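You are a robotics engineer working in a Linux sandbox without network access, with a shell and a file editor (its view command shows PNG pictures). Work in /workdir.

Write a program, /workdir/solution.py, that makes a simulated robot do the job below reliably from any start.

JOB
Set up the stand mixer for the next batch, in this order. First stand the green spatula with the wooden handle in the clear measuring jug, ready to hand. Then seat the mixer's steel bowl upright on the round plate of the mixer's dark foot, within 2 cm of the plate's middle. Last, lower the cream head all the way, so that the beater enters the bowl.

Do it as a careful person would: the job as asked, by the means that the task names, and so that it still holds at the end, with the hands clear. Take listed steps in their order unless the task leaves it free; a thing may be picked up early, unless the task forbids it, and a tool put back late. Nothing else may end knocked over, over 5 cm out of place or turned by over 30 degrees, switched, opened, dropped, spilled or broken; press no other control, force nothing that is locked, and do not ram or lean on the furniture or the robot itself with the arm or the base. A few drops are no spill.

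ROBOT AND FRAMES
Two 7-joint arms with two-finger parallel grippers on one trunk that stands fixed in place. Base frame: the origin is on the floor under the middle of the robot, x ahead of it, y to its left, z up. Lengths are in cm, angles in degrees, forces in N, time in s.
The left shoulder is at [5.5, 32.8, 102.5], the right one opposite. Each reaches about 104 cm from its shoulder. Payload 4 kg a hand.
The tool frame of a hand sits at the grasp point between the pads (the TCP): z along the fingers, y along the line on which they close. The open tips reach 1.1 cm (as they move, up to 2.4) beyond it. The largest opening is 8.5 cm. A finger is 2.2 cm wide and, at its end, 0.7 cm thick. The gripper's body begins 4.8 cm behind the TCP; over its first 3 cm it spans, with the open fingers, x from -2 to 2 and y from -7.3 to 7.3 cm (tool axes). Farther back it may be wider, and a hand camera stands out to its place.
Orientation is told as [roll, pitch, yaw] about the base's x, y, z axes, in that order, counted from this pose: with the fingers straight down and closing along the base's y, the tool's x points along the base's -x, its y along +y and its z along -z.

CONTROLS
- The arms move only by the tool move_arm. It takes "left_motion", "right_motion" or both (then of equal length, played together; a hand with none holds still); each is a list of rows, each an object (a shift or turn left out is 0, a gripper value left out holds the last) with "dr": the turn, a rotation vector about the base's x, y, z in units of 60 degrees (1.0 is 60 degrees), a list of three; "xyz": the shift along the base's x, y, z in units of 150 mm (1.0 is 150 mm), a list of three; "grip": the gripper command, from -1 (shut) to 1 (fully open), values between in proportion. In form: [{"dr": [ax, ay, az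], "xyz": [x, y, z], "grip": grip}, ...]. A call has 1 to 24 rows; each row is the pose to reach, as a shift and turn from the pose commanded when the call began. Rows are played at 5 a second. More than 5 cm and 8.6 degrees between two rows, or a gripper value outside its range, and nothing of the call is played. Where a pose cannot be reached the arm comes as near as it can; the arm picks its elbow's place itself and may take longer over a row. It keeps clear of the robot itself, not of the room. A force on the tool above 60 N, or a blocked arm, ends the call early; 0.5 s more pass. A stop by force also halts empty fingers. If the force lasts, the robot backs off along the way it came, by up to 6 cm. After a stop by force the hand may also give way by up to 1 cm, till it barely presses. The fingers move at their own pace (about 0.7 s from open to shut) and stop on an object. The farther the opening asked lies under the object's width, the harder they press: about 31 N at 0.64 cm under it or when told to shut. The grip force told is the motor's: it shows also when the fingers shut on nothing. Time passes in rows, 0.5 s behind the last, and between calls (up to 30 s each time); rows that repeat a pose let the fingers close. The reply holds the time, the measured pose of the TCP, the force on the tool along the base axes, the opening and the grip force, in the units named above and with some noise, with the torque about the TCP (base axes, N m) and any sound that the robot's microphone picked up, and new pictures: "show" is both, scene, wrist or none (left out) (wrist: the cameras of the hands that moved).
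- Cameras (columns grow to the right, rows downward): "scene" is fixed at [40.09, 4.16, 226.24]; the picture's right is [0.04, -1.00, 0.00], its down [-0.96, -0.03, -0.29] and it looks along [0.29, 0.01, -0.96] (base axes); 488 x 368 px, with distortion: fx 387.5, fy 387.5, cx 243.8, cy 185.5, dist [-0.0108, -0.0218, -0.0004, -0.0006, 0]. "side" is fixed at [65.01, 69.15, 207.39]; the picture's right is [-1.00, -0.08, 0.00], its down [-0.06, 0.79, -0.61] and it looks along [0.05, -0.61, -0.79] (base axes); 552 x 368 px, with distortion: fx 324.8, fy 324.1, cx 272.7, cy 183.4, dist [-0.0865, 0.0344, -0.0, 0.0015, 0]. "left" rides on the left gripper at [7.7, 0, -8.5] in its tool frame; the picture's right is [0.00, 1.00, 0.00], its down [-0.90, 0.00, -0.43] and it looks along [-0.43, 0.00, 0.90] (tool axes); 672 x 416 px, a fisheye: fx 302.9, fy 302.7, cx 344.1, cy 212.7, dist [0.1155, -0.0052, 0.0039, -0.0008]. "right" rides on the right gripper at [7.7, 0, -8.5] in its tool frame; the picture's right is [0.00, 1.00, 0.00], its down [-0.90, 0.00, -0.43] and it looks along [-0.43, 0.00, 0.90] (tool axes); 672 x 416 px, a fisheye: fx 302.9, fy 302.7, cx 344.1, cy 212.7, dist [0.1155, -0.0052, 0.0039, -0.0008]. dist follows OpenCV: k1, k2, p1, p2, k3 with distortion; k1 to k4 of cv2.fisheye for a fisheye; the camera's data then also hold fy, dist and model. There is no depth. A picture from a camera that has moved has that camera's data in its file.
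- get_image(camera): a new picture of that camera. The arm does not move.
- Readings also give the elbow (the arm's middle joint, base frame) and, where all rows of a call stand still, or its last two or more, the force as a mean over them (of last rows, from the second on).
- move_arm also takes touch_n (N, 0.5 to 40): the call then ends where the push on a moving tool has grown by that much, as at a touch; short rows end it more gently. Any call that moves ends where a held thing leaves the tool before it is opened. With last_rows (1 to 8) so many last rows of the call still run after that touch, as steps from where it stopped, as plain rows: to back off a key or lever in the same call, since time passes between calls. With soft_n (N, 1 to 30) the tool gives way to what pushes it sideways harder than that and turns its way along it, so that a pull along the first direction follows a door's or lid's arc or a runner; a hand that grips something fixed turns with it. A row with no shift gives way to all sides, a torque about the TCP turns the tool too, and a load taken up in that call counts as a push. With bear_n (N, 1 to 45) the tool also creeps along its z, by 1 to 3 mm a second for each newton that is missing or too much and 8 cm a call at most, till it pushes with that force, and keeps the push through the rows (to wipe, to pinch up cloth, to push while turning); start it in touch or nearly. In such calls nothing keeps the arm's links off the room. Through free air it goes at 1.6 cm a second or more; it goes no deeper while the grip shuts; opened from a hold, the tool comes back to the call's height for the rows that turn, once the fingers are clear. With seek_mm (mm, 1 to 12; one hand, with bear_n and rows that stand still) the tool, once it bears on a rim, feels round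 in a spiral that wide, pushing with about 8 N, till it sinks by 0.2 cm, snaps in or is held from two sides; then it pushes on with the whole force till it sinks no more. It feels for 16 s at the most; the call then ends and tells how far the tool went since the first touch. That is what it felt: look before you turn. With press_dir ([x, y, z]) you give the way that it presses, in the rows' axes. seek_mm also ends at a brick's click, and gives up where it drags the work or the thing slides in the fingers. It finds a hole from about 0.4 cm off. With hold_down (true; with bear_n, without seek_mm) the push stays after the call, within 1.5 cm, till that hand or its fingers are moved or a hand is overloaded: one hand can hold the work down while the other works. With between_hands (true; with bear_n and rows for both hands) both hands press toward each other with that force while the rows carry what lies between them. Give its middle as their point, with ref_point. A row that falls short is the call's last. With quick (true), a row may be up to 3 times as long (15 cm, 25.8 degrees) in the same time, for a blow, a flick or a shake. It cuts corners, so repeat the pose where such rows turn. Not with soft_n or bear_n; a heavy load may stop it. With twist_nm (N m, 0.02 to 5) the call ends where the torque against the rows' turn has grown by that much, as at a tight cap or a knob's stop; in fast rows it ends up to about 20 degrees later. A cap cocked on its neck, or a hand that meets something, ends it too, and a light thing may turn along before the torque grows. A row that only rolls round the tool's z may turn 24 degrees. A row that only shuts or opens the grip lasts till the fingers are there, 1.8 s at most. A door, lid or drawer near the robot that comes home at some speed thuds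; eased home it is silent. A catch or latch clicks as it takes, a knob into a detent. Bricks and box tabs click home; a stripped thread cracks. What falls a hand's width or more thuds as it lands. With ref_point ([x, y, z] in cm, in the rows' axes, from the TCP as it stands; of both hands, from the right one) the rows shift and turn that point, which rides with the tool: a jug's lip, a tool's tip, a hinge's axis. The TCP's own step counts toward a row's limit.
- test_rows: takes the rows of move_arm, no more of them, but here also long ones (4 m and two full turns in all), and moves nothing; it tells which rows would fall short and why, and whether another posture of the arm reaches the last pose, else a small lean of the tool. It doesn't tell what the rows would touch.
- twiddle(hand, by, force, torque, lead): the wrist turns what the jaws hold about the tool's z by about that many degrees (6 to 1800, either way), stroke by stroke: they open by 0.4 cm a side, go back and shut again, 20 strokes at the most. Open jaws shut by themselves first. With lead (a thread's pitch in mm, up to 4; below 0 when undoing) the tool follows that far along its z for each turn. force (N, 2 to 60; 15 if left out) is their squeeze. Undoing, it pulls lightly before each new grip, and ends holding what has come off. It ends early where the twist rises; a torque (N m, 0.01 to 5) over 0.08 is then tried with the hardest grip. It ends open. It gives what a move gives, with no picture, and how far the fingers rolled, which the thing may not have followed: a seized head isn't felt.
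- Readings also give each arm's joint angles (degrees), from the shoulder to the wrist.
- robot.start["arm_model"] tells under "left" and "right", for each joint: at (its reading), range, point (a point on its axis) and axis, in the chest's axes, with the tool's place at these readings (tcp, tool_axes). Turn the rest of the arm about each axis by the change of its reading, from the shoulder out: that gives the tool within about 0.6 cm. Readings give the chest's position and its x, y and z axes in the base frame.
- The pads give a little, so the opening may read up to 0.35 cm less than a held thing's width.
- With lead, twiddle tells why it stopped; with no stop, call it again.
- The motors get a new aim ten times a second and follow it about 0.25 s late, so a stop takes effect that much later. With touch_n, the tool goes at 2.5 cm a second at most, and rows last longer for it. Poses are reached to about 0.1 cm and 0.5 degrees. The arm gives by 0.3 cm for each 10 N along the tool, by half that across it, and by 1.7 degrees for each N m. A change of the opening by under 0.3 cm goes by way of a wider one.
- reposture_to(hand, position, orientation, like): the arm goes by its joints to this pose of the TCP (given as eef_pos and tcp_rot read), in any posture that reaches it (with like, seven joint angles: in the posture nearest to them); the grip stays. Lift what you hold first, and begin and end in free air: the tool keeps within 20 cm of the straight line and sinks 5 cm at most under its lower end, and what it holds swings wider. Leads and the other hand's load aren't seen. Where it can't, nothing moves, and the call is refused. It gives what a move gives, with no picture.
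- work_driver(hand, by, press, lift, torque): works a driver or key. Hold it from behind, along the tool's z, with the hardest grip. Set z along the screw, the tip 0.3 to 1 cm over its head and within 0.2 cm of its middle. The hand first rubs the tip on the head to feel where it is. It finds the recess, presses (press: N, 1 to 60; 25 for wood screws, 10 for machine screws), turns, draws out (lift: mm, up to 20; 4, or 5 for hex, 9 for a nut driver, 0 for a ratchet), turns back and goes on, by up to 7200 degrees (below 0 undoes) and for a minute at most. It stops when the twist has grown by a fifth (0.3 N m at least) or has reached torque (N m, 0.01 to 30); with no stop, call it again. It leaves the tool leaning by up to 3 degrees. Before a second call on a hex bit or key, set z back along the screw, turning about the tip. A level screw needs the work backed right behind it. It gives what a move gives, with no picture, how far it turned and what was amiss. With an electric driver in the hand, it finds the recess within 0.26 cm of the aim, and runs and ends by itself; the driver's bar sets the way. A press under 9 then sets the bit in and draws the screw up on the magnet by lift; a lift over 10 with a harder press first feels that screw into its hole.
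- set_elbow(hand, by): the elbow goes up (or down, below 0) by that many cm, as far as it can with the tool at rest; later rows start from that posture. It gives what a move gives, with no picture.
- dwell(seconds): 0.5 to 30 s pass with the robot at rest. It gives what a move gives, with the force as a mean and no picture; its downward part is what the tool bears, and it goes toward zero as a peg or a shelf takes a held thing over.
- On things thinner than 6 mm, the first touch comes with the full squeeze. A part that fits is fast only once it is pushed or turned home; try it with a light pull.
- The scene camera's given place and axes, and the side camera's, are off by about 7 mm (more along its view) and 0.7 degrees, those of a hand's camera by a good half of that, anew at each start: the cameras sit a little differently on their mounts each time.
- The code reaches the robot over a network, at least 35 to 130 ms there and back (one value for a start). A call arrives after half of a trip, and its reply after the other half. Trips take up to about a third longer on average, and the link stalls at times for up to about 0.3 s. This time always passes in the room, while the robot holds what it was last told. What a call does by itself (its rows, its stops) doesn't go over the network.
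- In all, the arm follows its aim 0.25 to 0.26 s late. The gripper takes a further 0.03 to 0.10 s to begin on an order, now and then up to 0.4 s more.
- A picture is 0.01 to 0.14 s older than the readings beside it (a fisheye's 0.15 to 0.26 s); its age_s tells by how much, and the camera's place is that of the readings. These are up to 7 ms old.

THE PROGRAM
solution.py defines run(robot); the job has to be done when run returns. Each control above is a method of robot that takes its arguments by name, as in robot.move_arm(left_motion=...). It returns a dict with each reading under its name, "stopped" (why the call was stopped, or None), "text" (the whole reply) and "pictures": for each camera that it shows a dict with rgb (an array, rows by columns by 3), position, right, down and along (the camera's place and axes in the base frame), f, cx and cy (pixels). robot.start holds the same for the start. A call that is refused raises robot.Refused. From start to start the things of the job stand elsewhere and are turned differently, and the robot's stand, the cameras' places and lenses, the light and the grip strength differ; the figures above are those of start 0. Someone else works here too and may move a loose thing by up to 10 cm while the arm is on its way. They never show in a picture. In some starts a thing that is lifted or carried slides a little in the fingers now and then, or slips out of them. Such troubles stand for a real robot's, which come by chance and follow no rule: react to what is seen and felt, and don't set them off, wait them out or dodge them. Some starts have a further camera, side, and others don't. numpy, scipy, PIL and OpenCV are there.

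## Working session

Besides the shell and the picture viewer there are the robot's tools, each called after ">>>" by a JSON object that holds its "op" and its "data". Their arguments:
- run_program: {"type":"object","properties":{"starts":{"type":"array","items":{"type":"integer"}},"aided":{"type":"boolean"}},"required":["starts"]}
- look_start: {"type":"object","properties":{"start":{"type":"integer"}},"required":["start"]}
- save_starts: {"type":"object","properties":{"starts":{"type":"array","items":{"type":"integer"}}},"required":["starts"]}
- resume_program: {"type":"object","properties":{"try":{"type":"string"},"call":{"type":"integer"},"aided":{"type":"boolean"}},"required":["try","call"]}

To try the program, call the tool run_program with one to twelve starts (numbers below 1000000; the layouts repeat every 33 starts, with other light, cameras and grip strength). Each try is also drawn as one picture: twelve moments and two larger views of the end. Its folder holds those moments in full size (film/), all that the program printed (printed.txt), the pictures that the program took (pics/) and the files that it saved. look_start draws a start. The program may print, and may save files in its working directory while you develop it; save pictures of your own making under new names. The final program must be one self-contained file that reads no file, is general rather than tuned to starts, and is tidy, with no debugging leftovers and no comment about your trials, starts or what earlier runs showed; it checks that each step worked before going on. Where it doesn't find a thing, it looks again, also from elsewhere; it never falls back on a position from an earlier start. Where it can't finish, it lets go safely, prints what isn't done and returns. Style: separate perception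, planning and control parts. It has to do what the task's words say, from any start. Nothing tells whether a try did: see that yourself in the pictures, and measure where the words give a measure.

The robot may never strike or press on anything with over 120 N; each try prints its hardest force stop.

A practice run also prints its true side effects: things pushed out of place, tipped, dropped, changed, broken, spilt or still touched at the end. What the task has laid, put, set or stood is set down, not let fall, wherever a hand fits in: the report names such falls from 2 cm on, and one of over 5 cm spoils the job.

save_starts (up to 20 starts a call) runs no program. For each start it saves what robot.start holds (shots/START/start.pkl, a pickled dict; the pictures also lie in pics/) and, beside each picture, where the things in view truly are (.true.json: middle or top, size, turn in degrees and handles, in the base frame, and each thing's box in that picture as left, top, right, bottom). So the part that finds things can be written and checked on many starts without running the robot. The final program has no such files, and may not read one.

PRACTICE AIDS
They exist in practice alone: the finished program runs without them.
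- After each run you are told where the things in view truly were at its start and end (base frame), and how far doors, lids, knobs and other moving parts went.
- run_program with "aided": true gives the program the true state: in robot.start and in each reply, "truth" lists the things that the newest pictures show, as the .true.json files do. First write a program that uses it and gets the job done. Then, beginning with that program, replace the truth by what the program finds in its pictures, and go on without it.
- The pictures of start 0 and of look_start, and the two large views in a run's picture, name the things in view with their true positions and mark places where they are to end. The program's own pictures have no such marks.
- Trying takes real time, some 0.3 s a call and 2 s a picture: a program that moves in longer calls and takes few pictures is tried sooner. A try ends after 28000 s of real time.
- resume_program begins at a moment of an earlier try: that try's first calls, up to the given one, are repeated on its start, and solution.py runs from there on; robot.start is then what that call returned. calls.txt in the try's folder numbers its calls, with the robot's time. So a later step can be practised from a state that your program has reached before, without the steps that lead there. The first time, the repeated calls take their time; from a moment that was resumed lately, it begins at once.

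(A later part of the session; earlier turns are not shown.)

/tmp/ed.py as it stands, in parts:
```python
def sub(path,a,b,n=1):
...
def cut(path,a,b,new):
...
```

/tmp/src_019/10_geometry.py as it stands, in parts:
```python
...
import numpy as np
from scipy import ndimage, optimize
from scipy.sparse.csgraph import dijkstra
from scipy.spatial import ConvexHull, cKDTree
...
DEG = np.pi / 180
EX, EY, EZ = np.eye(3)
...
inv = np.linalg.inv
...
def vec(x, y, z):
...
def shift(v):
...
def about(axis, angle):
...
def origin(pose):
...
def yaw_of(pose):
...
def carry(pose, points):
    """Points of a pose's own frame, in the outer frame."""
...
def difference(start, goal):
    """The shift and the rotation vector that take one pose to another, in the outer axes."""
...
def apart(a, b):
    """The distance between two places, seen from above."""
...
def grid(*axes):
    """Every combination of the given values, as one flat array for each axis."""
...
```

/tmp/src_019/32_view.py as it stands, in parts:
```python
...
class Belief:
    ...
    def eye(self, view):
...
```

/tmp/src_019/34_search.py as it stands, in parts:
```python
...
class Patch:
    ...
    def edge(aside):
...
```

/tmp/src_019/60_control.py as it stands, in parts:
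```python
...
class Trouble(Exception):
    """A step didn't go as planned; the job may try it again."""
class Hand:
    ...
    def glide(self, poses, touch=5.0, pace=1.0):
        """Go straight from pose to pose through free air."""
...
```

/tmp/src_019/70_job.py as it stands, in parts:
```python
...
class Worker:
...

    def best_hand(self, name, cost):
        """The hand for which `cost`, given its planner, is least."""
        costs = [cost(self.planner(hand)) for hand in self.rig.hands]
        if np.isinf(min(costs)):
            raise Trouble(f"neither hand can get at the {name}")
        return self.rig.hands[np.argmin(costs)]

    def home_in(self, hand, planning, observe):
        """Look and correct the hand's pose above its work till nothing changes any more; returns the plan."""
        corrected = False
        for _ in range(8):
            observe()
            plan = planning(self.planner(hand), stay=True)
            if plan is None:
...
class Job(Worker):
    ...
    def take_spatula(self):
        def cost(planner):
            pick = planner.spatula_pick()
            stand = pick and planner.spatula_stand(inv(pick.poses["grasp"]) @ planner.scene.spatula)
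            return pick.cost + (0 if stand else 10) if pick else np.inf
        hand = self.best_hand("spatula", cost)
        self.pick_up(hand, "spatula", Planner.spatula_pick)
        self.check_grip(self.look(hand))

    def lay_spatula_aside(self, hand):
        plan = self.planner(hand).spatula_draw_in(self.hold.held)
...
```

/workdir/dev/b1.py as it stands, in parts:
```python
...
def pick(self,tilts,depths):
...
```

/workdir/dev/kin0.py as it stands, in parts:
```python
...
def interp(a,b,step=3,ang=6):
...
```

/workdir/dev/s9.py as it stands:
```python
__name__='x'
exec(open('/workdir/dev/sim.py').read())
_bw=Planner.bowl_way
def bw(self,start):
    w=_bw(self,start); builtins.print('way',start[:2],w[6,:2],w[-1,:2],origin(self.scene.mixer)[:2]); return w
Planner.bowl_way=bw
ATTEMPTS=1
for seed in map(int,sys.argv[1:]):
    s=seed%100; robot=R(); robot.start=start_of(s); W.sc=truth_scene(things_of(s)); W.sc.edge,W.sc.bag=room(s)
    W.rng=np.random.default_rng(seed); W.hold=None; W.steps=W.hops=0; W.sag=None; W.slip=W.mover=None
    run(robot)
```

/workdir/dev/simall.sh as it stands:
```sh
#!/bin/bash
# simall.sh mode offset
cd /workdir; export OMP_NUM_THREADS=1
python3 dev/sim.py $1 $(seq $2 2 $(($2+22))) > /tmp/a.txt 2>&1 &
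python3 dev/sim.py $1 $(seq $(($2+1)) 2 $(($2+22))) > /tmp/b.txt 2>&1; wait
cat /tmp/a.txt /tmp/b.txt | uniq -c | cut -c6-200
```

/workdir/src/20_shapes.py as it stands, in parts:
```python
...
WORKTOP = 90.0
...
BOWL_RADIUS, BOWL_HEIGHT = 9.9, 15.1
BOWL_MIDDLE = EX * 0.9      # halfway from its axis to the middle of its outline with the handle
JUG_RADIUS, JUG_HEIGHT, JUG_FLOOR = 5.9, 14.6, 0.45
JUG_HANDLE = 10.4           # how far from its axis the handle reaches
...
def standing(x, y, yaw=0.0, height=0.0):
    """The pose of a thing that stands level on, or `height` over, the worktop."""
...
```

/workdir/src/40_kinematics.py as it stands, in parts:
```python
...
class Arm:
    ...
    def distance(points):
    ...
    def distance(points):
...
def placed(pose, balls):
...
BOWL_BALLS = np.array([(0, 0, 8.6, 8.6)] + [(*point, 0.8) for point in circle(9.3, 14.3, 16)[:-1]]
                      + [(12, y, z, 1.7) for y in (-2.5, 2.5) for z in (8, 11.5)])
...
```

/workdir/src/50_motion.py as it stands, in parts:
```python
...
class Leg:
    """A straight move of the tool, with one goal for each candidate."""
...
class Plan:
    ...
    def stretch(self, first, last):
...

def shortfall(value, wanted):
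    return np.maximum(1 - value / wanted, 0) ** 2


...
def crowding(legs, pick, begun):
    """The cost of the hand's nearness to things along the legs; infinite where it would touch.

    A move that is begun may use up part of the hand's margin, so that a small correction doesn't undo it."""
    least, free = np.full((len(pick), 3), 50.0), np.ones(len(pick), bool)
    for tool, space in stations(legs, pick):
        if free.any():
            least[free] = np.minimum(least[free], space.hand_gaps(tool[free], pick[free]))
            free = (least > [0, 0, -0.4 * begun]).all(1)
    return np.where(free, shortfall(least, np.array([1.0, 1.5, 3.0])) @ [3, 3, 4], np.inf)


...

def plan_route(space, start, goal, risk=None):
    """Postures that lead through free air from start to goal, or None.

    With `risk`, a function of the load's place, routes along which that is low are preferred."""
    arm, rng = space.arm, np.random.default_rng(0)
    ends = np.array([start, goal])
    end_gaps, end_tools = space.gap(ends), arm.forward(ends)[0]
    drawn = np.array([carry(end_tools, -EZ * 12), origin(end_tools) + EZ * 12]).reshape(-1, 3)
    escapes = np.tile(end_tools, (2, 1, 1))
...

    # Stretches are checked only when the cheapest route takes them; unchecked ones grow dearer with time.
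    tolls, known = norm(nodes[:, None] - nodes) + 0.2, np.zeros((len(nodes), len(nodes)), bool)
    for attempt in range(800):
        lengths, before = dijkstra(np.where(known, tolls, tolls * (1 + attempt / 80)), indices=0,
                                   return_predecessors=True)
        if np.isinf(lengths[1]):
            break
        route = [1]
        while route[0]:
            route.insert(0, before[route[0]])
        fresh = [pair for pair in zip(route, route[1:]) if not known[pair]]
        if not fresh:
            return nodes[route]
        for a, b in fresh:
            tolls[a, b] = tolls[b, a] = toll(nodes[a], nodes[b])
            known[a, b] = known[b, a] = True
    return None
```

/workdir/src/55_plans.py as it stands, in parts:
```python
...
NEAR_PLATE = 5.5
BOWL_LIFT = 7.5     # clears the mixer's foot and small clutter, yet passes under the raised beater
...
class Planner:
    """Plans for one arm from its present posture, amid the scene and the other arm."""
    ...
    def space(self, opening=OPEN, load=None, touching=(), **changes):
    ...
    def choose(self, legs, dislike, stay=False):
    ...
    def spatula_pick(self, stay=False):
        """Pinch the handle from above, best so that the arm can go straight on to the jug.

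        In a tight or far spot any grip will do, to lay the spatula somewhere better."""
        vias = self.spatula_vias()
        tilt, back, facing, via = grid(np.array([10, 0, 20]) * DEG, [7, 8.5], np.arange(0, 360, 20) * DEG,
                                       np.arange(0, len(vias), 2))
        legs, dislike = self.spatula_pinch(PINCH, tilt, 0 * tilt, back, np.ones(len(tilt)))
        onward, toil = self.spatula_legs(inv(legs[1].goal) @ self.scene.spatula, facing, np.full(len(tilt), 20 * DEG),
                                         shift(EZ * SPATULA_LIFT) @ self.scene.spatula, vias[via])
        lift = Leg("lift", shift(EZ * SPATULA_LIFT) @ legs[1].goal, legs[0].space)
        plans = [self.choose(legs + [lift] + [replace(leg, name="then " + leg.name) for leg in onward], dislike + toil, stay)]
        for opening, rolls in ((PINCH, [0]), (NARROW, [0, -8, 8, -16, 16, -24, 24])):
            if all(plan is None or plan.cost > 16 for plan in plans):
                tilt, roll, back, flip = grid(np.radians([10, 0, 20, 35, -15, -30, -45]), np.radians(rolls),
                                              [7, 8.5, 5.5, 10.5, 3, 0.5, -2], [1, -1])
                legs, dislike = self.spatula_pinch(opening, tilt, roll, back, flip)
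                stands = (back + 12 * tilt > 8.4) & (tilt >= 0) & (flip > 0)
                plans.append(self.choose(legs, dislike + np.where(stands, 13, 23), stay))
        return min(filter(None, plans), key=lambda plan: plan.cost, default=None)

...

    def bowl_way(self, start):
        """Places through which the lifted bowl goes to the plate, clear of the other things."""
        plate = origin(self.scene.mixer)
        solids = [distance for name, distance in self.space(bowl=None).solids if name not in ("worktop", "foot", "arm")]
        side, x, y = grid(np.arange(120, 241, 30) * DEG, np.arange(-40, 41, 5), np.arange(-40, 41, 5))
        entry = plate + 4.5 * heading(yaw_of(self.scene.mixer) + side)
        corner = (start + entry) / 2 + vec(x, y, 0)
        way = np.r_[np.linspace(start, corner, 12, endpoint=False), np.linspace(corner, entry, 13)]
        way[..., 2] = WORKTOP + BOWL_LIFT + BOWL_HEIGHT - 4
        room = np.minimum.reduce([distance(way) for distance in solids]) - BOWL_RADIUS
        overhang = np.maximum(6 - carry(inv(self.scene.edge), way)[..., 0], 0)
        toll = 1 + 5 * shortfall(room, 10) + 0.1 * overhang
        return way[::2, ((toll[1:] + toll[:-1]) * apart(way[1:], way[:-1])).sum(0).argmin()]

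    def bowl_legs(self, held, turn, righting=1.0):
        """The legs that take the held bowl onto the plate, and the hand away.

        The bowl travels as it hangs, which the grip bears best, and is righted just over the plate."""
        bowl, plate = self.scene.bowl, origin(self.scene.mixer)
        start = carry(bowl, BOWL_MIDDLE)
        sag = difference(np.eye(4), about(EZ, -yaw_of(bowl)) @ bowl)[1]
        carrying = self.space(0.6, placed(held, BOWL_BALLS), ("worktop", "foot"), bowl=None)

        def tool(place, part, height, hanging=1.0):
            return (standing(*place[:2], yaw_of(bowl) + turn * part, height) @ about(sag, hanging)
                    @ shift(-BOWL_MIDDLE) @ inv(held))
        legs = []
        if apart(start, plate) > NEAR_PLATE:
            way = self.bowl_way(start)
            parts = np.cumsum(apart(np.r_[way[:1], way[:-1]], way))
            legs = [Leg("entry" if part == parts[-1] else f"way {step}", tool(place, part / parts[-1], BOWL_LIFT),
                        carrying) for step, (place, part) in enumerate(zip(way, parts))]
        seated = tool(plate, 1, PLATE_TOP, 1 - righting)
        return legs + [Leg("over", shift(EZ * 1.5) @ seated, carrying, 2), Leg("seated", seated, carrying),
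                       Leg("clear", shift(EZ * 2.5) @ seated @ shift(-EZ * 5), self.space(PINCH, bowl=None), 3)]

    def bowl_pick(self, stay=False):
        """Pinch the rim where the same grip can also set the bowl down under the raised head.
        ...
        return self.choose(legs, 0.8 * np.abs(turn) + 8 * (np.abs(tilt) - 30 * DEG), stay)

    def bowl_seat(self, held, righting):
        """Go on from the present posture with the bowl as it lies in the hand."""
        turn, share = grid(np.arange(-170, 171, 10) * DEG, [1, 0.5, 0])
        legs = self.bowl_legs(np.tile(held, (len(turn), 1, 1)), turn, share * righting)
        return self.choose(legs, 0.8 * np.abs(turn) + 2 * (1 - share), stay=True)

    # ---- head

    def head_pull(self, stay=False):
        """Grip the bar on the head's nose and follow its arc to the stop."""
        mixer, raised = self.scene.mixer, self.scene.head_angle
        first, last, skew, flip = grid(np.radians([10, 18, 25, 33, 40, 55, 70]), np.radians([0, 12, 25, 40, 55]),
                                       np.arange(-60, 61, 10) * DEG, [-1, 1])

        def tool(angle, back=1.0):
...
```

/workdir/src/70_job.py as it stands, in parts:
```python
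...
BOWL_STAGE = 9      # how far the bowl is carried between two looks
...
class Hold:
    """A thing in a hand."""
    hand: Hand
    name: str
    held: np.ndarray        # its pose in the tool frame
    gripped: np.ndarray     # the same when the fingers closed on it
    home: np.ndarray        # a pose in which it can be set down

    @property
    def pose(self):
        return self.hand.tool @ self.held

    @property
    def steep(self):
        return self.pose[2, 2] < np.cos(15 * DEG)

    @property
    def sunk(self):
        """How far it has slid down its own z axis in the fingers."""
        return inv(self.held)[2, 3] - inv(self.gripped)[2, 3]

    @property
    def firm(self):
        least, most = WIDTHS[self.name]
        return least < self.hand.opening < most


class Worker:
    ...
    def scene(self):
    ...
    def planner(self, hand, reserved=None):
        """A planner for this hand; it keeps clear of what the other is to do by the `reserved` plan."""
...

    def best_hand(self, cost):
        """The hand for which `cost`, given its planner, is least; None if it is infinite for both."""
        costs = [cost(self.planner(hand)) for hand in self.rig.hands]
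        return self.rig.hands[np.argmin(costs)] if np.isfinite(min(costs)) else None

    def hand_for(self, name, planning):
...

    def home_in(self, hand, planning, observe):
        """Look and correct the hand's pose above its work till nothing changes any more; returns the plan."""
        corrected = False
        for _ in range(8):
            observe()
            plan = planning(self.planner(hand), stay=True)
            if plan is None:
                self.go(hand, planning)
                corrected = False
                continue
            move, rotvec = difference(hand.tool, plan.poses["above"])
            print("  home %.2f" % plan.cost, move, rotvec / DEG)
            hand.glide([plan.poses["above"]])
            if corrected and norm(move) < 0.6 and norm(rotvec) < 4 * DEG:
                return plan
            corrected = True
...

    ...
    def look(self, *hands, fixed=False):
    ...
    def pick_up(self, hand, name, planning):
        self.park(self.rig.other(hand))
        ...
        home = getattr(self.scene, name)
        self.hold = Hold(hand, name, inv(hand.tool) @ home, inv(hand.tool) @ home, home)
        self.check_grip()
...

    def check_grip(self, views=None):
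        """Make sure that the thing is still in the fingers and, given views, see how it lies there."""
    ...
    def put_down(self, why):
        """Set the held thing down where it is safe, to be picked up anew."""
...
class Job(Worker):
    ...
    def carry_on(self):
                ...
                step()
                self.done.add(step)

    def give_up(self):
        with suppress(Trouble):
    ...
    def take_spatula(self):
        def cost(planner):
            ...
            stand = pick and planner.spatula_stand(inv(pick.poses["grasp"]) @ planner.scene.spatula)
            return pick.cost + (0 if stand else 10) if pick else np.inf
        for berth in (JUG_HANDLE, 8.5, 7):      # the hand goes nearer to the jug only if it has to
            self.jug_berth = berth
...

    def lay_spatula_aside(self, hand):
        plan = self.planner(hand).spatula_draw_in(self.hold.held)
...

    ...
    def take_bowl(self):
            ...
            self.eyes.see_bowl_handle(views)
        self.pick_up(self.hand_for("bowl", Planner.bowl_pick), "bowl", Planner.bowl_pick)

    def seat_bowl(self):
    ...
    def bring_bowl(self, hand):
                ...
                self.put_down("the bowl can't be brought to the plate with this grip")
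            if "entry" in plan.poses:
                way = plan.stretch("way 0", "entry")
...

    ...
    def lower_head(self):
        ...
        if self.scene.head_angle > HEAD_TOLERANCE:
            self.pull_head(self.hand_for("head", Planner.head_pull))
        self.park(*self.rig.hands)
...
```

```bash
cd /workdir; export OMP_NUM_THREADS=1; python3 - <<'E'
exec(open('/tmp/ed.py').read())
p='src/55_plans.py'
cut(p,'    def bowl_way','        seated = tool(','''    def bowl_way(self, start):
        """Evenly spaced places through which the bowl goes up to the plate, clear of things and of the edge."""
        plate = origin(self.scene.mixer)
        places = np.vstack([start, plate + vec(*grid(*[np.arange(-70, 71, 2)] * 2), 0)])
        places[:, 2] = WORKTOP + BOWL_LIFT + BOWL_HEIGHT - 4
        room = np.minimum.reduce([distance(places) - BOWL_RADIUS for name, distance in self.space(bowl=None).solids
                                  if name not in ("worktop", "foot", "arm")])
        inland = carry(inv(self.scene.edge), places)[:, 0]
        toll = 1 + 5 * shortfall(room, 10) + 10 * shortfall(room, 3) + 4 * shortfall(inland, 10)
        a, b = cKDTree(places).query_pairs(5, output_type="ndarray").T
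        graph = coo_matrix(((toll[a] + toll[b]) * apart(places[a], places[b]), (a, b)), (len(places), len(places)))
        lengths, before = dijkstra(graph, directed=False, indices=0, return_predecessors=True)
        route = places[traced(before, np.where(apart(places, plate) < NEAR_PLATE - 1, lengths, np.inf).argmin())]
        run = np.r_[0, np.cumsum(apart(route[1:], route[:-1]))]
        return vec(*(np.interp(np.linspace(0, run[-1], 13), run, axis) for axis in route.T))

    def bowl_legs(self, held, turn, righting=1.0, haste=1.5):
        """The legs that take the held bowl onto the plate, and the hand away.

        The bowl travels as it hangs, which the grip bears best, and is righted just over the plate.
        With more `haste`, it is done with its turn earlier on the way."""
        bowl, plate = self.scene.bowl, origin(self.scene.mixer)
        start = carry(bowl, BOWL_MIDDLE)
        sag = difference(np.eye(4), about(EZ, -yaw_of(bowl)) @ bowl)[1]
        carrying = self.space(0.6, placed(held, BOWL_BALLS), ("worktop", "foot"), bowl=None)

        def tool(place, part, height, hanging=1.0):
            return (standing(*place[:2], yaw_of(bowl) + turn * part, height) @ about(sag, hanging)
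                    @ shift(-BOWL_MIDDLE) @ inv(held))
        legs = []
        if apart(start, plate) > NEAR_PLATE:
            legs = [Leg(f"way {step}", tool(place, np.minimum(haste * step / 12, 1), BOWL_LIFT), carrying)
                    for step, place in enumerate(self.bowl_way(start))]
''')
cut(p,'        turn, share = grid(np.arange(-170','    # ---- head','''        turn, share, haste = grid(np.arange(-170, 171, 10) * DEG, [1, 0.5, 0], [1.5, 1, 3])
        legs = self.bowl_legs(np.tile(held, (len(turn), 1, 1)), turn, share * righting, haste)
        return self.choose(legs, 0.8 * np.abs(turn) + 2 * (1 - share) + 0.1 * np.abs(haste - 1.5), stay=True)

''')
p='src/50_motion.py'
sub(p,'''        route = [1]
        while route[0]:
            route.insert(0, before[route[0]])
''','''        route = traced(before, 1)
''')
sub(p,'''def plan_route(''','''def traced(before, last):
    """The nodes on the way from node 0 to the last one, given each node's predecessor."""
    route = [last]
    while route[0]:
        route.insert(0, before[route[0]])
    return route


def plan_route(''')
sub('src/10_geometry.py','from scipy.sparse.csgraph','from scipy.sparse import coo_matrix\nfrom scipy.sparse.csgraph')
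sub('src/10_geometry.py','from scipy import ndimage, optimize','from scipy import ndimage')
p='src/70_job.py'
cut(p,'            if "entry" in plan.poses','                continue\n            correction','''            if "way 0" in plan.poses:
                way = plan.stretch("way 0", "way 12")
                near = apart(origin(np.array(way) @ hold.held), origin(hold.pose)) < BOWL_STAGE
                hand.glide(way[:near.cumprod().sum() + 1], touch=None, pace=0.5)
''')
E
grep -n optimize src/*.py; python3 dev/s9.py 7 3 20 0| uniq;  timeout 500 dev/simall.sh x 0
```

```text
way [73.44 34.01] [50.25 19.74] [70.25 -5.64] [74.25 -5.64]
way [73.39 34.  ] [50.25 19.73] [70.25 -5.64] [74.25 -5.64]
way [73.37 34.04] [50.25 19.71] [70.25 -5.64] [74.25 -5.64]
way [72.94 33.73] [50.29 19.74] [70.29 -5.67] [74.29 -5.67]
way [63.06 40.33] [50.32 13.09] [70.32 -5.7 ] [74.32 -5.7 ]
way [54.26 34.18] [50.36  7.56] [70.36 -5.73] [74.36 -5.73]
way [50.36 21.32] [51.88  1.08] [70.26 -5.69] [74.26 -5.69]
way [50.26 11.01] [55.57 -2.36] [70.26 -5.7 ] [74.26 -5.7 ]
way [51.87  1.07] [60.23 -4.7 ] [70.34 -5.76] [74.34 -5.76]
way [60.23 -4.7 ] [65.14 -5.79] [70.32 -5.79] [74.32 -5.79]
way [80.27 30.71] [75.21 19.26] [75.21  6.29] [75.21  2.29]
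way [80.33 30.65] [75.21 19.25] [75.21  6.29] [75.21  2.29]
way [80.35 30.77] [75.21 19.31] [75.21  6.29] [75.21  2.29]
way [79.22 28.89] [75.21 18.18] [75.21  6.32] [75.21  2.32]
way [75.21 18.18] [75.14 12.24] [75.14  6.3 ] [75.14  2.3 ]
way [75.14  8.28] [75.18  7.3 ] [75.21  6.31] [75.21  2.31]
way [57.32 23.22] [67.33 12.93] [81.6  11.79] [85.6  13.79]
way [57.48 23.05] [67.43 12.88] [81.6  11.79] [85.6  13.79]
way [57.44 23.18] [67.38 12.9 ] [81.6  11.79] [85.6  13.79]
way [56.86 22.23] [67.6  12.88] [81.73 11.81] [85.73 13.81]
way [63.82 15.72] [72.11 11.83] [81.67 11.83] [85.67 13.83]
way [72.11 11.83] [76.87 11.78] [81.64 11.78] [85.64 13.78]
way [82.42 34.24] [77.73 22.19] [77.73  9.01] [77.73  5.01]
way [82.42 34.34] [77.73 22.23] [77.73  9.01] [77.73  5.01]
way [82.33 34.37] [77.73 22.23] [77.73  9.01] [77.73  5.01]
way [81.48 34.78] [77.7  22.34] [77.7   9.03] [77.7   5.03]
way [77.7  24.56] [77.72 16.79] [77.72  9.02] [77.72  5.02]
way [77.72 14.2 ] [77.64 11.59] [77.64  8.97] [77.64  4.97]
 1 # seed 0 None None #  hops 56 18s
 1 # seed 2 None None #  hops 66 15s
 1 # seed 4 None None #  hops 50 15s
 1 # seed 6 None None #  hops 54 10s
 1 # seed 8 None None #  hops 68 12s
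 1 # seed 10 None None #  hops 53 11s
 1 # seed 12 None None #  hops 63 10s
 1 # seed 14 None None #  hops 56 13s
 1 # seed 16 None None #  hops 55 11s
 1 # seed 18 None None #  hops 79 12s
 1 # seed 20 None None #  hops 60 9s
 1 # seed 22 None None #   go failed left ['lower_spatula', 'watch_jug', 'peer'] plan 11.2 Trouble: the left arm can't get to where it is needed.
 1 #   go failed left ['lower_spatula', 'watch_jug', 'peer'] plan 13.0 Trouble: the left arm can't get to where it is needed.
 1 #  hops 61 25s
 1 # seed 1 None None Trouble: the bowl can't be brought to the plate with this grip.
 5 Trouble: the bowl can't be brought to the plate with this grip.
 1 Not done: seat the bowl on the plate; lower the head
 1 #  hops 94 31s
 1 # seed 3 None None #  hops 44 10s
 1 # seed 5 None None #  hops 57 8s
 1 # seed 7 None None #  hops 58 11s
 1 # seed 9 None None #  hops 65 11s
 1 # seed 11 None None #  hops 77 12s
 1 # seed 13 None None #  hops 57 9s
 1 # seed 15 None None #  hops 59 11s
 1 # seed 17 None None #  hops 49 10s
 1 # seed 19 None None #  hops 55 10s
 1 # seed 21 None None #  hops 54 10s
```

```bash
cd /workdir; export OMP_NUM_THREADS=1; sed -i 's/toll = 1 + 5 \* shortfall(room, 10)/toll = 1 + 5 * shortfall(room, 8)/' src/55_plans.py; python3 dev/why.py x 1; python3 dev/s9.py 1 7 | uniq
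```

```text
1 the bowl can't be brought to the plate with this grip spatula(84,-23,160) jug(81,-22,3) bowl(65,27,0) mixer(73,0,0) bag(91,-59,-2) edge(49,-1,-2)
    left ['over', 'seated', 'clear'] stay n 3876 reach 734 plan 5.1 free 204 best [(1922, 1.1, ('bowl', 'hand', 7)), (1719, 1.1, ('bowl', 'hand', 7)), (1923, 1.0, ('beater', 'hand', 25))]
    left ['over', 'seated', 'clear'] stay n 3876 reach 734 plan 5.1 free 204 best [(1922, 1.1, ('bowl', 'hand', 7)), (1719, 1.1, ('bowl', 'hand', 7)), (1923, 1.0, ('beater', 'hand', 25))]
    left ['over', 'seated', 'clear'] stay n 315 reach 96 plan None free 0 best [(108, -0.2, ('jug handle', 'load', 19)), (110, -0.2, ('jug handle', 'load', 19)), (117, -0.3, ('column', 'load', 14))]
    left ['over', 'down']  n 6 reach 6 plan 0.1 free 6 best [(5, 13.5, ('worktop', 'hand', 1)), (4, 13.3, ('worktop', 'hand', 1)), (3, 13.1, ('worktop', 'hand', 1))]
way [65.56 26.94] [71.7  16.24] [72.8   4.03] [72.8   0.03]
way [65.55 26.95] [71.69 16.25] [72.8   4.03] [72.8   0.03]
way [65.55 27.  ] [71.69 16.27] [72.8   4.03] [72.8   0.03]
way [64.89 26.38] [71.66 16.12] [72.74  3.97] [72.74 -0.03]
Trouble: the bowl can't be brought to the plate with this grip.
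Not done: seat the bowl on the plate; lower the head
way [73.44 34.01] [52.25 18.51] [70.25 -5.64] [74.25 -5.64]
way [73.39 34.  ] [52.25 18.5 ] [70.25 -5.64] [74.25 -5.64]
way [73.37 34.04] [52.25 18.47] [70.25 -5.64] [74.25 -5.64]
way [72.94 33.73] [52.29 18.02] [70.29 -5.67] [74.29 -5.67]
way [62.47 38.33] [52.32 11.79] [70.32 -5.7 ] [74.32 -5.7 ]
way [55.04 31.75] [52.36  6.61] [70.36 -5.73] [74.36 -5.73]
way [52.36 19.49] [53.21  0.42] [70.26 -5.69] [74.26 -5.69]
way [52.26  9.85] [56.46 -2.8 ] [70.26 -5.7 ] [74.26 -5.7 ]
way [53.2   0.41] [60.82 -5.  ] [70.34 -5.76] [74.34 -5.76]
way [60.82 -5.  ] [65.47 -5.79] [70.32 -5.79] [74.32 -5.79]
```

```bash
cd /workdir; export OMP_NUM_THREADS=1; python3 - <<'E'
exec(open('/tmp/ed.py').read())
p='src/50_motion.py'
sub(p,'(least > [0, 0, -0.4 * begun])','(least > np.array([0, -0.4, -0.4]) * begun)')
sub(p,"may use up part of the hand's margin,","may use up part of its margins,")
p='src/70_job.py'
cut(p,'    def best_hand','    def home_in','''    def best_hand(self, name, cost):
        """The hand for which `cost`, given its planner, is least."""
        costs = [cost(self.planner(hand)) for hand in self.rig.hands]
        if np.isinf(min(costs)):
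            self.make_room()
            raise Trouble(f"neither hand can get at the {name}")
        return self.rig.hands[np.argmin(costs)]

    def make_room(self):
        """For want of any other way, the next try may go nearer to the jug."""
        self.jug_berth = max(self.jug_berth - 1.7, JUG_RADIUS + 1)

''')
cut(p,'        for berth in (JUG_HANDLE','    def lay_spatula_aside','''        hand = self.best_hand("spatula", cost)
        self.pick_up(hand, "spatula", Planner.spatula_pick)
        self.check_grip(self.look(hand))

''')
sub(p,'''        self.pick_up(self.hand_for("bowl", Planner.bowl_pick), "bowl", Planner.bowl_pick)
''','''        hand = self.best_hand("bowl", lambda planner: cost_of(planner.bowl_pick()))
        self.pick_up(hand, "bowl", Planner.bowl_pick)
''')
sub(p,'''self.hand_for("head", Planner.head_pull)''','''self.best_hand("head", lambda planner: cost_of(planner.head_pull()))''')
sub(p,'''            return pick.cost + (0 if stand else 10) if pick else np.inf''','''            return cost_of(pick) + (0 if stand else 10)''')
sub(p,'''            if plan is None:
                self.put_down("the bowl can't''','''            if plan is None:
                self.make_room()
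                self.dead_ends[hand.name].append(hold.posture)
                self.put_down("the bowl can't''')
sub(p,'''    gripped: np.ndarray     # the same when the fingers closed on it
''','''    gripped: np.ndarray     # the same when the fingers closed on it
    posture: np.ndarray     # the arm's posture then
''')
sub(p,'inv(hand.tool) @ home, home)','inv(hand.tool) @ home, hand.posture, home)')
sub(p,'''                self.done.add(step)
''','''                self.done.add(step)
                self.jug_berth = JUG_HANDLE
''')
sub('src/50_motion.py','''def shortfall(''','''def cost_of(plan):
    return plan.cost if plan else np.inf


def shortfall(''')
sub('src/55_plans.py','''return min(filter(None, plans), key=lambda plan: plan.cost, default=None)''','''return min(plans, key=cost_of)''')
sub('src/55_plans.py','''if all(plan is None or plan.cost > 16 for plan in plans):''','''if min(map(cost_of, plans)) > 16:''')
E
timeout 570 dev/simall.sh sm 100
```

```text
 1 # seed 100 bowl bowl Trouble: slipped.
 1 #  hops 65 15s
 1 # seed 102 spatula spatula Trouble: slipped.
 1 #  hops 82 14s
 1 # seed 104 bowl bowl #  hops 50 12s
 1 # seed 106 spatula bowl Trouble: slipped.
 1 Trouble: the spatula can't be stood in the jug with this grip.
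 1 #  hops 72 13s
 1 # seed 108 spatula bowl Trouble: slipped.
 1 #  hops 94 15s
 1 # seed 110 spatula bowl Trouble: slipped.
 1 #  hops 67 16s
 1 # seed 112 spatula spatula Trouble: slipped.
 1 #  hops 85 16s
 1 # seed 114 spatula bowl Trouble: slipped.
 1 #  hops 55 13s
 1 # seed 116 spatula spatula Trouble: slipped.
 1 #  hops 73 16s
 1 # seed 118 spatula bowl Trouble: slipped.
 1 #  hops 87 17s
 1 # seed 120 spatula bowl Trouble: slipped.
 1 #  hops 68 15s
 1 # seed 122 bowl bowl #   go failed left ['lower_spatula', 'watch_jug', 'peer'] plan 11.0 Trouble: the left arm can't get to where it is needed.
 1 #   go failed left ['lower_spatula', 'watch_jug', 'peer'] plan 12.8 Trouble: the left arm can't get to where it is needed.
 1 Trouble: slipped.
 1 #  hops 78 30s
 1 # seed 101 spatula bowl Trouble: slipped.
 1 Trouble: the spatula can't be stood in the jug with this grip.
 1 Trouble: the bowl can't be brought to the plate with this grip.
 1 #  hops 96 22s
 1 # seed 103 spatula spatula Trouble: slipped.
 1 #   go failed left ['lower_spatula', 'watch_jug', 'peer'] plan 17.7 Trouble: the left arm can't get to where it is needed.
 1 #  hops 67 22s
 1 # seed 105 spatula jug Trouble: slipped.
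 1 #  hops 77 14s
 1 # seed 107 spatula jug Trouble: slipped.
 1 #  hops 68 12s
 1 # seed 109 spatula jug Trouble: slipped.
 1 #  hops 77 15s
 1 # seed 111 spatula spatula Trouble: slipped.
 1 Trouble: the spatula can't be stood in the jug with this grip.
 1 #  hops 98 17s
 1 # seed 113 spatula spatula Trouble: slipped.
 1 Trouble: the spatula can't be stood in the jug with this grip.
 1 #  hops 75 14s
 1 # seed 115 spatula bowl Trouble: slipped.
 1 #  hops 66 15s
 1 # seed 117 spatula bowl Trouble: slipped.
 1 #  hops 63 14s
 1 # seed 119 spatula bowl Trouble: slipped.
 1 #  hops 69 16s
 1 # seed 121 spatula jug Trouble: slipped.
 2 Trouble: the bowl can't be brought to the plate with this grip.
 1 #  hops 102 21s
```

```bash
cd /workdir; timeout 570 dev/simall.sh m 200 | grep -v hops; echo; timeout 570 dev/simall.sh x 300 | grep -v 'None None #  hops'
```

```text
 1 # seed 212 None spatula Trouble: the bowl can't be brought to the plate with this grip.
 1 # seed 205 None jug Trouble: the spatula can't be stood in the jug with this grip.
 5 Trouble: the spatula can't be stood in the jug with this grip.
 1 Not done: stand the spatula in the jug; seat the bowl on the plate; lower the head
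 1 # seed 213 None spatula Trouble: the spatula can't be stood in the jug with this grip.
 1 Trouble: the spatula can't be stood in the jug with this grip.

 1 # seed 316 None None #   go failed left ['lower_spatula', 'watch_jug', 'peer'] plan 20.0 Trouble: the left arm can't get to where it is needed.
 1 #  hops 54 17s
 1 # seed 322 None None #   go failed left ['lower_spatula', 'watch_jug', 'peer'] plan 10.9 Trouble: the left arm can't get to where it is needed.
 1 #   go failed left ['lower_spatula', 'watch_jug', 'peer'] plan 12.8 Trouble: the left arm can't get to where it is needed.
 1 #  hops 61 37s
```

```bash
cd /workdir; export OMP_NUM_THREADS=1; (python3 dev/why.py m 205 212 213 > /tmp/a.txt &  python3 dev/why.py sm 121 > /tmp/b.txt; wait; cat /tmp/a.txt /tmp/b.txt) | cut -c1-220
```

```text
205 the spatula can't be stood in the jug with this grip spatula(66,-32,89) jug(105,-22,-123) bowl(77,27,0) mixer(78,0,0) bag(92,-56,-1) edge(54,-1,-1)
    right ['down', 'leant', 'clear'] stay n 1296 reach 0 plan None 
    right ['down', 'leant', 'clear']  n 144 reach 0 plan None 
    right ['here', 'aside', 'down'] stay n 1183 reach 1001 plan 3.2 free 780 best [(470, 3.1, ('worktop', 'hand', 5)), (475, 3.1, ('worktop', 'hand', 5)), (477, 3.1, ('worktop', 'hand', 5))]
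    right ['over', 'down']  n 6 reach 6 plan 0.1 free 6 best [(0, 3.1, ('worktop', 'hand', 1)), (1, 3.1, ('worktop', 'hand', 1)), (2, 3.1, ('worktop', 'hand', 1))]
212 the bowl can't be brought to the plate with this grip spatula(74,-37,130) jug(72,-34,-143) bowl(64,30,0) mixer(82,-9,85) bag(95,-58,1) edge(54,1,1)
    left ['over', 'seated', 'clear'] stay n 3876 reach 194 plan 4.2 free 56 best [(2117, 1.1, ('column', 'load', 20)), (2320, 1.0, ('column', 'load', 20)), (2644, 1.0, ('bowl', 'hand', 7))]
    left ['over', 'seated', 'clear'] stay n 3876 reach 194 plan 4.2 free 56 best [(2117, 1.1, ('column', 'load', 20)), (2320, 1.0, ('column', 'load', 20)), (2644, 1.0, ('bowl', 'hand', 7))]
    left ['over', 'seated', 'clear'] stay n 315 reach 21 plan None free 0 best [(144, -0.5, ('column', 'load', 16)), (146, -0.5, ('column', 'load', 16)), (147, -0.5, ('column', 'load', 16))]
    left ['over', 'down']  n 6 reach 6 plan 0.5 free 6 best [(5, 11.9, ('column', 'load', 0)), (4, 11.9, ('head', 'load', 0)), (3, 11.8, ('head', 'load', 0))]
213 the spatula can't be stood in the jug with this grip spatula(63,9,-107) jug(79,-24,160) bowl(70,33,0) mixer(78,5,0) bag(95,-52,-1) edge(53,-1,-1)
    left ['down', 'leant', 'clear'] stay n 1296 reach 216 plan None free 0 best [(1186, -2.8, ('jug handle', 'hand', 20)), (1187, -2.8, ('jug handle', 'hand', 20)), (1172, -2.8, ('jug handle', 'hand', 20))]
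    left ['down', 'leant', 'clear']  n 144 reach 26 plan None free 0 best [(134, -2.1, ('jug', 'hand', 5)), (122, -2.1, ('jug', 'hand', 5)), (118, -2.1, ('jug', 'hand', 5))]
    left ['here', 'aside', 'down'] stay n 1183 reach 983 plan 12.1 free 592 best [(382, 3.1, ('worktop', 'hand', 5)), (354, 3.1, ('worktop', 'hand', 5)), (369, 3.1, ('worktop', 'hand', 5))]
    left ['over', 'down']  n 6 reach 6 plan 1.8 free 6 best [(0, 1.2, ('foot', 'hand', 1)), (1, 1.2, ('foot', 'hand', 1)), (2, 1.2, ('foot', 'hand', 1))]
121 the bowl can't be brought to the plate with this grip spatula(83,-22,50) jug(85,-19,-16) bowl(64,41,0) mixer(78,0,0) bag(94,-55,0) edge(53,0,0)
    left ['over', 'seated', 'clear'] stay n 3876 reach 576 plan 5.8 free 81 best [(2331, 1.1, ('bowl', 'hand', 7)), (1923, 1.0, ('beater', 'hand', 25)), (2126, 1.0, ('beater', 'hand', 25))]
    left ['over', 'seated', 'clear'] stay n 315 reach 66 plan 8.9 free 0 best [(55, -0.3, ('jug handle', 'load', 19)), (56, -0.3, ('jug handle', 'load', 19)), (54, -0.3, ('jug handle', 'load', 19))]
    left ['over', 'seated', 'clear'] stay n 315 reach 72 plan None free 0 best [(63, -0.6, ('column', 'load', 16)), (64, -0.6, ('column', 'load', 16)), (65, -0.6, ('column', 'load', 16))]
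    left ['over', 'down']  n 6 reach 6 plan 1.0 free 6 best [(5, 14.6, ('worktop', 'hand', 1)), (4, 14.2, ('worktop', 'hand', 1)), (3, 13.7, ('worktop', 'hand', 1))]
```

```bash
cd /workdir; ls; wc -l src/*.py; cat dev/build.sh; cat src/10_geometry.py src/20_shapes.py
```

```text
data
dev
pics
runs
shots
solution.py
src
start0
   127 src/10_geometry.py
    63 src/20_shapes.py
   112 src/30_models.py
   268 src/32_view.py
   251 src/34_search.py
   152 src/36_eyes.py
   258 src/40_kinematics.py
   159 src/50_motion.py
   253 src/55_plans.py
   120 src/60_control.py
   467 src/70_job.py
  2230 total
#!/bin/bash
cd /workdir
case $1 in
 log) (cat src/*.py dev/truth.py dev/logger.py; echo "NO_SIDE=False"; cat dev/watch.py) > solution.py;;
 noside) (cat src/*.py dev/truth.py dev/logger.py; echo "NO_SIDE=True"; cat dev/watch.py) > solution.py;;
 *) cat src/*.py > solution.py;;
esac
[ -n "$2" ] && cat $2 >> solution.py
python3 -c "import ast;ast.parse(open('solution.py').read())" && wc -l solution.py
"""Set up the stand mixer: spatula into the jug, bowl onto the plate, head down.

The file has five parts: geometry, the shapes of the things, perception, planning and control;
the job at the end ties them together. Lengths are in cm and angles in radians. A pose is a
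4 x 4 matrix in the base frame, and most helpers also take stacks of poses.
"""
import itertools
import warnings
from contextlib import suppress
from dataclasses import dataclass, replace
from functools import cache, cached_property

import cv2
import numpy as np
from scipy import ndimage
from scipy.sparse import coo_matrix
from scipy.sparse.csgraph import dijkstra
from scipy.spatial import ConvexHull, cKDTree
from scipy.spatial.transform import Rotation

# ======================================================================================
# Geometry
# ======================================================================================

DEG = np.pi / 180
EX, EY, EZ = np.eye(3)
HANDS = ("left", "right")
inv = np.linalg.inv


def norm(v):
    return np.linalg.norm(v, axis=-1)


def unit(v):
    return v / (norm(v)[..., None] + 1e-12)


def vec(x, y, z):
    return np.stack(np.broadcast_arrays(x, y, z), -1).astype(float)


def heading(angle):
    return vec(np.cos(angle), np.sin(angle), 0)


def bearing(v):
    return np.arctan2(v[..., 1], v[..., 0])


def wrapped(angle):
    return (angle + np.pi) % (2 * np.pi) - np.pi


def shift(v):
    v = np.asarray(v, float)
    pose = np.tile(np.eye(4), v.shape[:-1] + (1, 1))
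    pose[..., :3, 3] = v
    return pose


def spin(rotvec):
    rotvec = np.asarray(rotvec, float)
    pose = shift(np.zeros_like(rotvec))
    pose[..., :3, :3] = Rotation.from_rotvec(rotvec.reshape(-1, 3)).as_matrix().reshape(
        rotvec.shape[:-1] + (3, 3))
    return pose


def about(axis, angle):
    return spin(np.multiply.outer(angle, axis))


def frame(place, z, x):
    """The pose at `place` whose z axis is `z` and whose x axis leans toward `x`."""
    place, z, x = np.broadcast_arrays(place, unit(z), x)
    y = unit(np.cross(z, x))
    pose = shift(place)
    pose[..., :3, :3] = np.stack([np.cross(y, z), y, z], -1)
    return pose


def origin(pose):
    return pose[..., :3, 3]


def yaw_of(pose):
    return bearing(pose[..., :3, 0])


def carry(pose, points):
    """Points of a pose's own frame, in the outer frame."""
    points = np.asarray(points, float)
    if points.ndim == 1:
        return pose[..., :3, :3] @ points + origin(pose)
    return points @ np.swapaxes(pose[..., :3, :3], -1, -2) + origin(pose)[..., None, :]


def difference(start, goal):
    """The shift and the rotation vector that take one pose to another, in the outer axes."""
    turn = goal[..., :3, :3] @ np.swapaxes(start[..., :3, :3], -1, -2)
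    rotvec = Rotation.from_matrix(turn.reshape(-1, 3, 3)).as_rotvec()
    return origin(goal) - origin(start), rotvec.reshape(turn.shape[:-1])


def nudged(pose, move, rotvec):
    """The pose shifted, and turned about its own origin, in the outer axes."""
    return shift(origin(pose) + move) @ spin(rotvec) @ shift(-origin(pose)) @ pose


def between(start, goal, part):
    move, rotvec = difference(start, goal)
    return nudged(start, move * part, rotvec * part)


def apart(a, b):
    """The distance between two places, seen from above."""
    return norm((a - b)[..., :2])


def grid(*axes):
    """Every combination of the given values, as one flat array for each axis."""
    return [a.ravel() for a in np.meshgrid(*axes, indexing="ij")]


def circle(radius, height, count=48):
    return heading(np.linspace(0, 2 * np.pi, count + 1)) * radius + EZ * height


# ======================================================================================
# Shapes of the things
# ======================================================================================

WORKTOP = 90.0

# Mixer: the origin is on the worktop under the plate's middle, x points to the column.
PLATE_RADIUS, PLATE_TOP = 5.5, 4.05
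HINGE = vec(20.5, 0, 23.2)
HEAD_RAISED = 50 * DEG
# Head: the origin is on the hinge, with the mixer's axes when it is down.
BAR = vec(-30.2, 0, 5.7)
BAR_HALF = 3.2

# Bowl and jug: the origin is under the middle, x points to the handle.
BOWL_RADIUS, BOWL_HEIGHT = 9.9, 15.1
BOWL_MIDDLE = EX * 0.9      # halfway from its axis to the middle of its outline with the handle
JUG_RADIUS, JUG_HEIGHT, JUG_FLOOR = 5.9, 14.6, 0.45
JUG_HANDLE = 10.4           # how far from its axis the handle reaches

# Spatula: the origin is in its middle, x points to the blade's tip, z out of its flat side.
SPATULA_HALF, SPATULA_MID = 13.3, 0.65
SPATULA_TIP = EX * SPATULA_HALF


def standing(x, y, yaw=0.0, height=0.0):
    """The pose of a thing that stands level on, or `height` over, the worktop."""
    return shift(vec(x, y, WORKTOP + height)) @ about(EZ, yaw)


def head_pose(mixer, angle):
    return mixer @ shift(HINGE) @ about(EY, angle)


def off_centre(bowl, mixer):
    return apart(carry(bowl, BOWL_MIDDLE), origin(mixer))


def is_seated(bowl, mixer, tolerance):
    """Whether the bowl is upright on the plate, with its axis and its outline's middle within the tolerance."""
    middles = carry(bowl, np.outer([0, 2], BOWL_MIDDLE))
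    return apart(middles, origin(mixer)).max() < tolerance and bowl[2, 2] > np.cos(6 * DEG)


def stands_in(spatula, jug):
    """Whether the spatula stands with its blade down in the jug."""
    tip = carry(spatula, SPATULA_TIP)
    return apart(tip, origin(jug)) < JUG_RADIUS and tip[2] < WORKTOP + 4 and spatula[2, 0] < -0.7


@dataclass
class Scene:
    """What is known of the workplace. None stands for a thing that hasn't been found."""
    mixer: np.ndarray = None
    head_angle: float = HEAD_RAISED
    bowl: np.ndarray = None
    jug: np.ndarray = None
    jug_berth: float = JUG_HANDLE   # the clear handle hardly shows, so the arms keep this far off all round
    spatula: np.ndarray = None
    bag: np.ndarray = None
    edge: np.ndarray = None         # on the worktop's front edge, x pointing across the worktop
```

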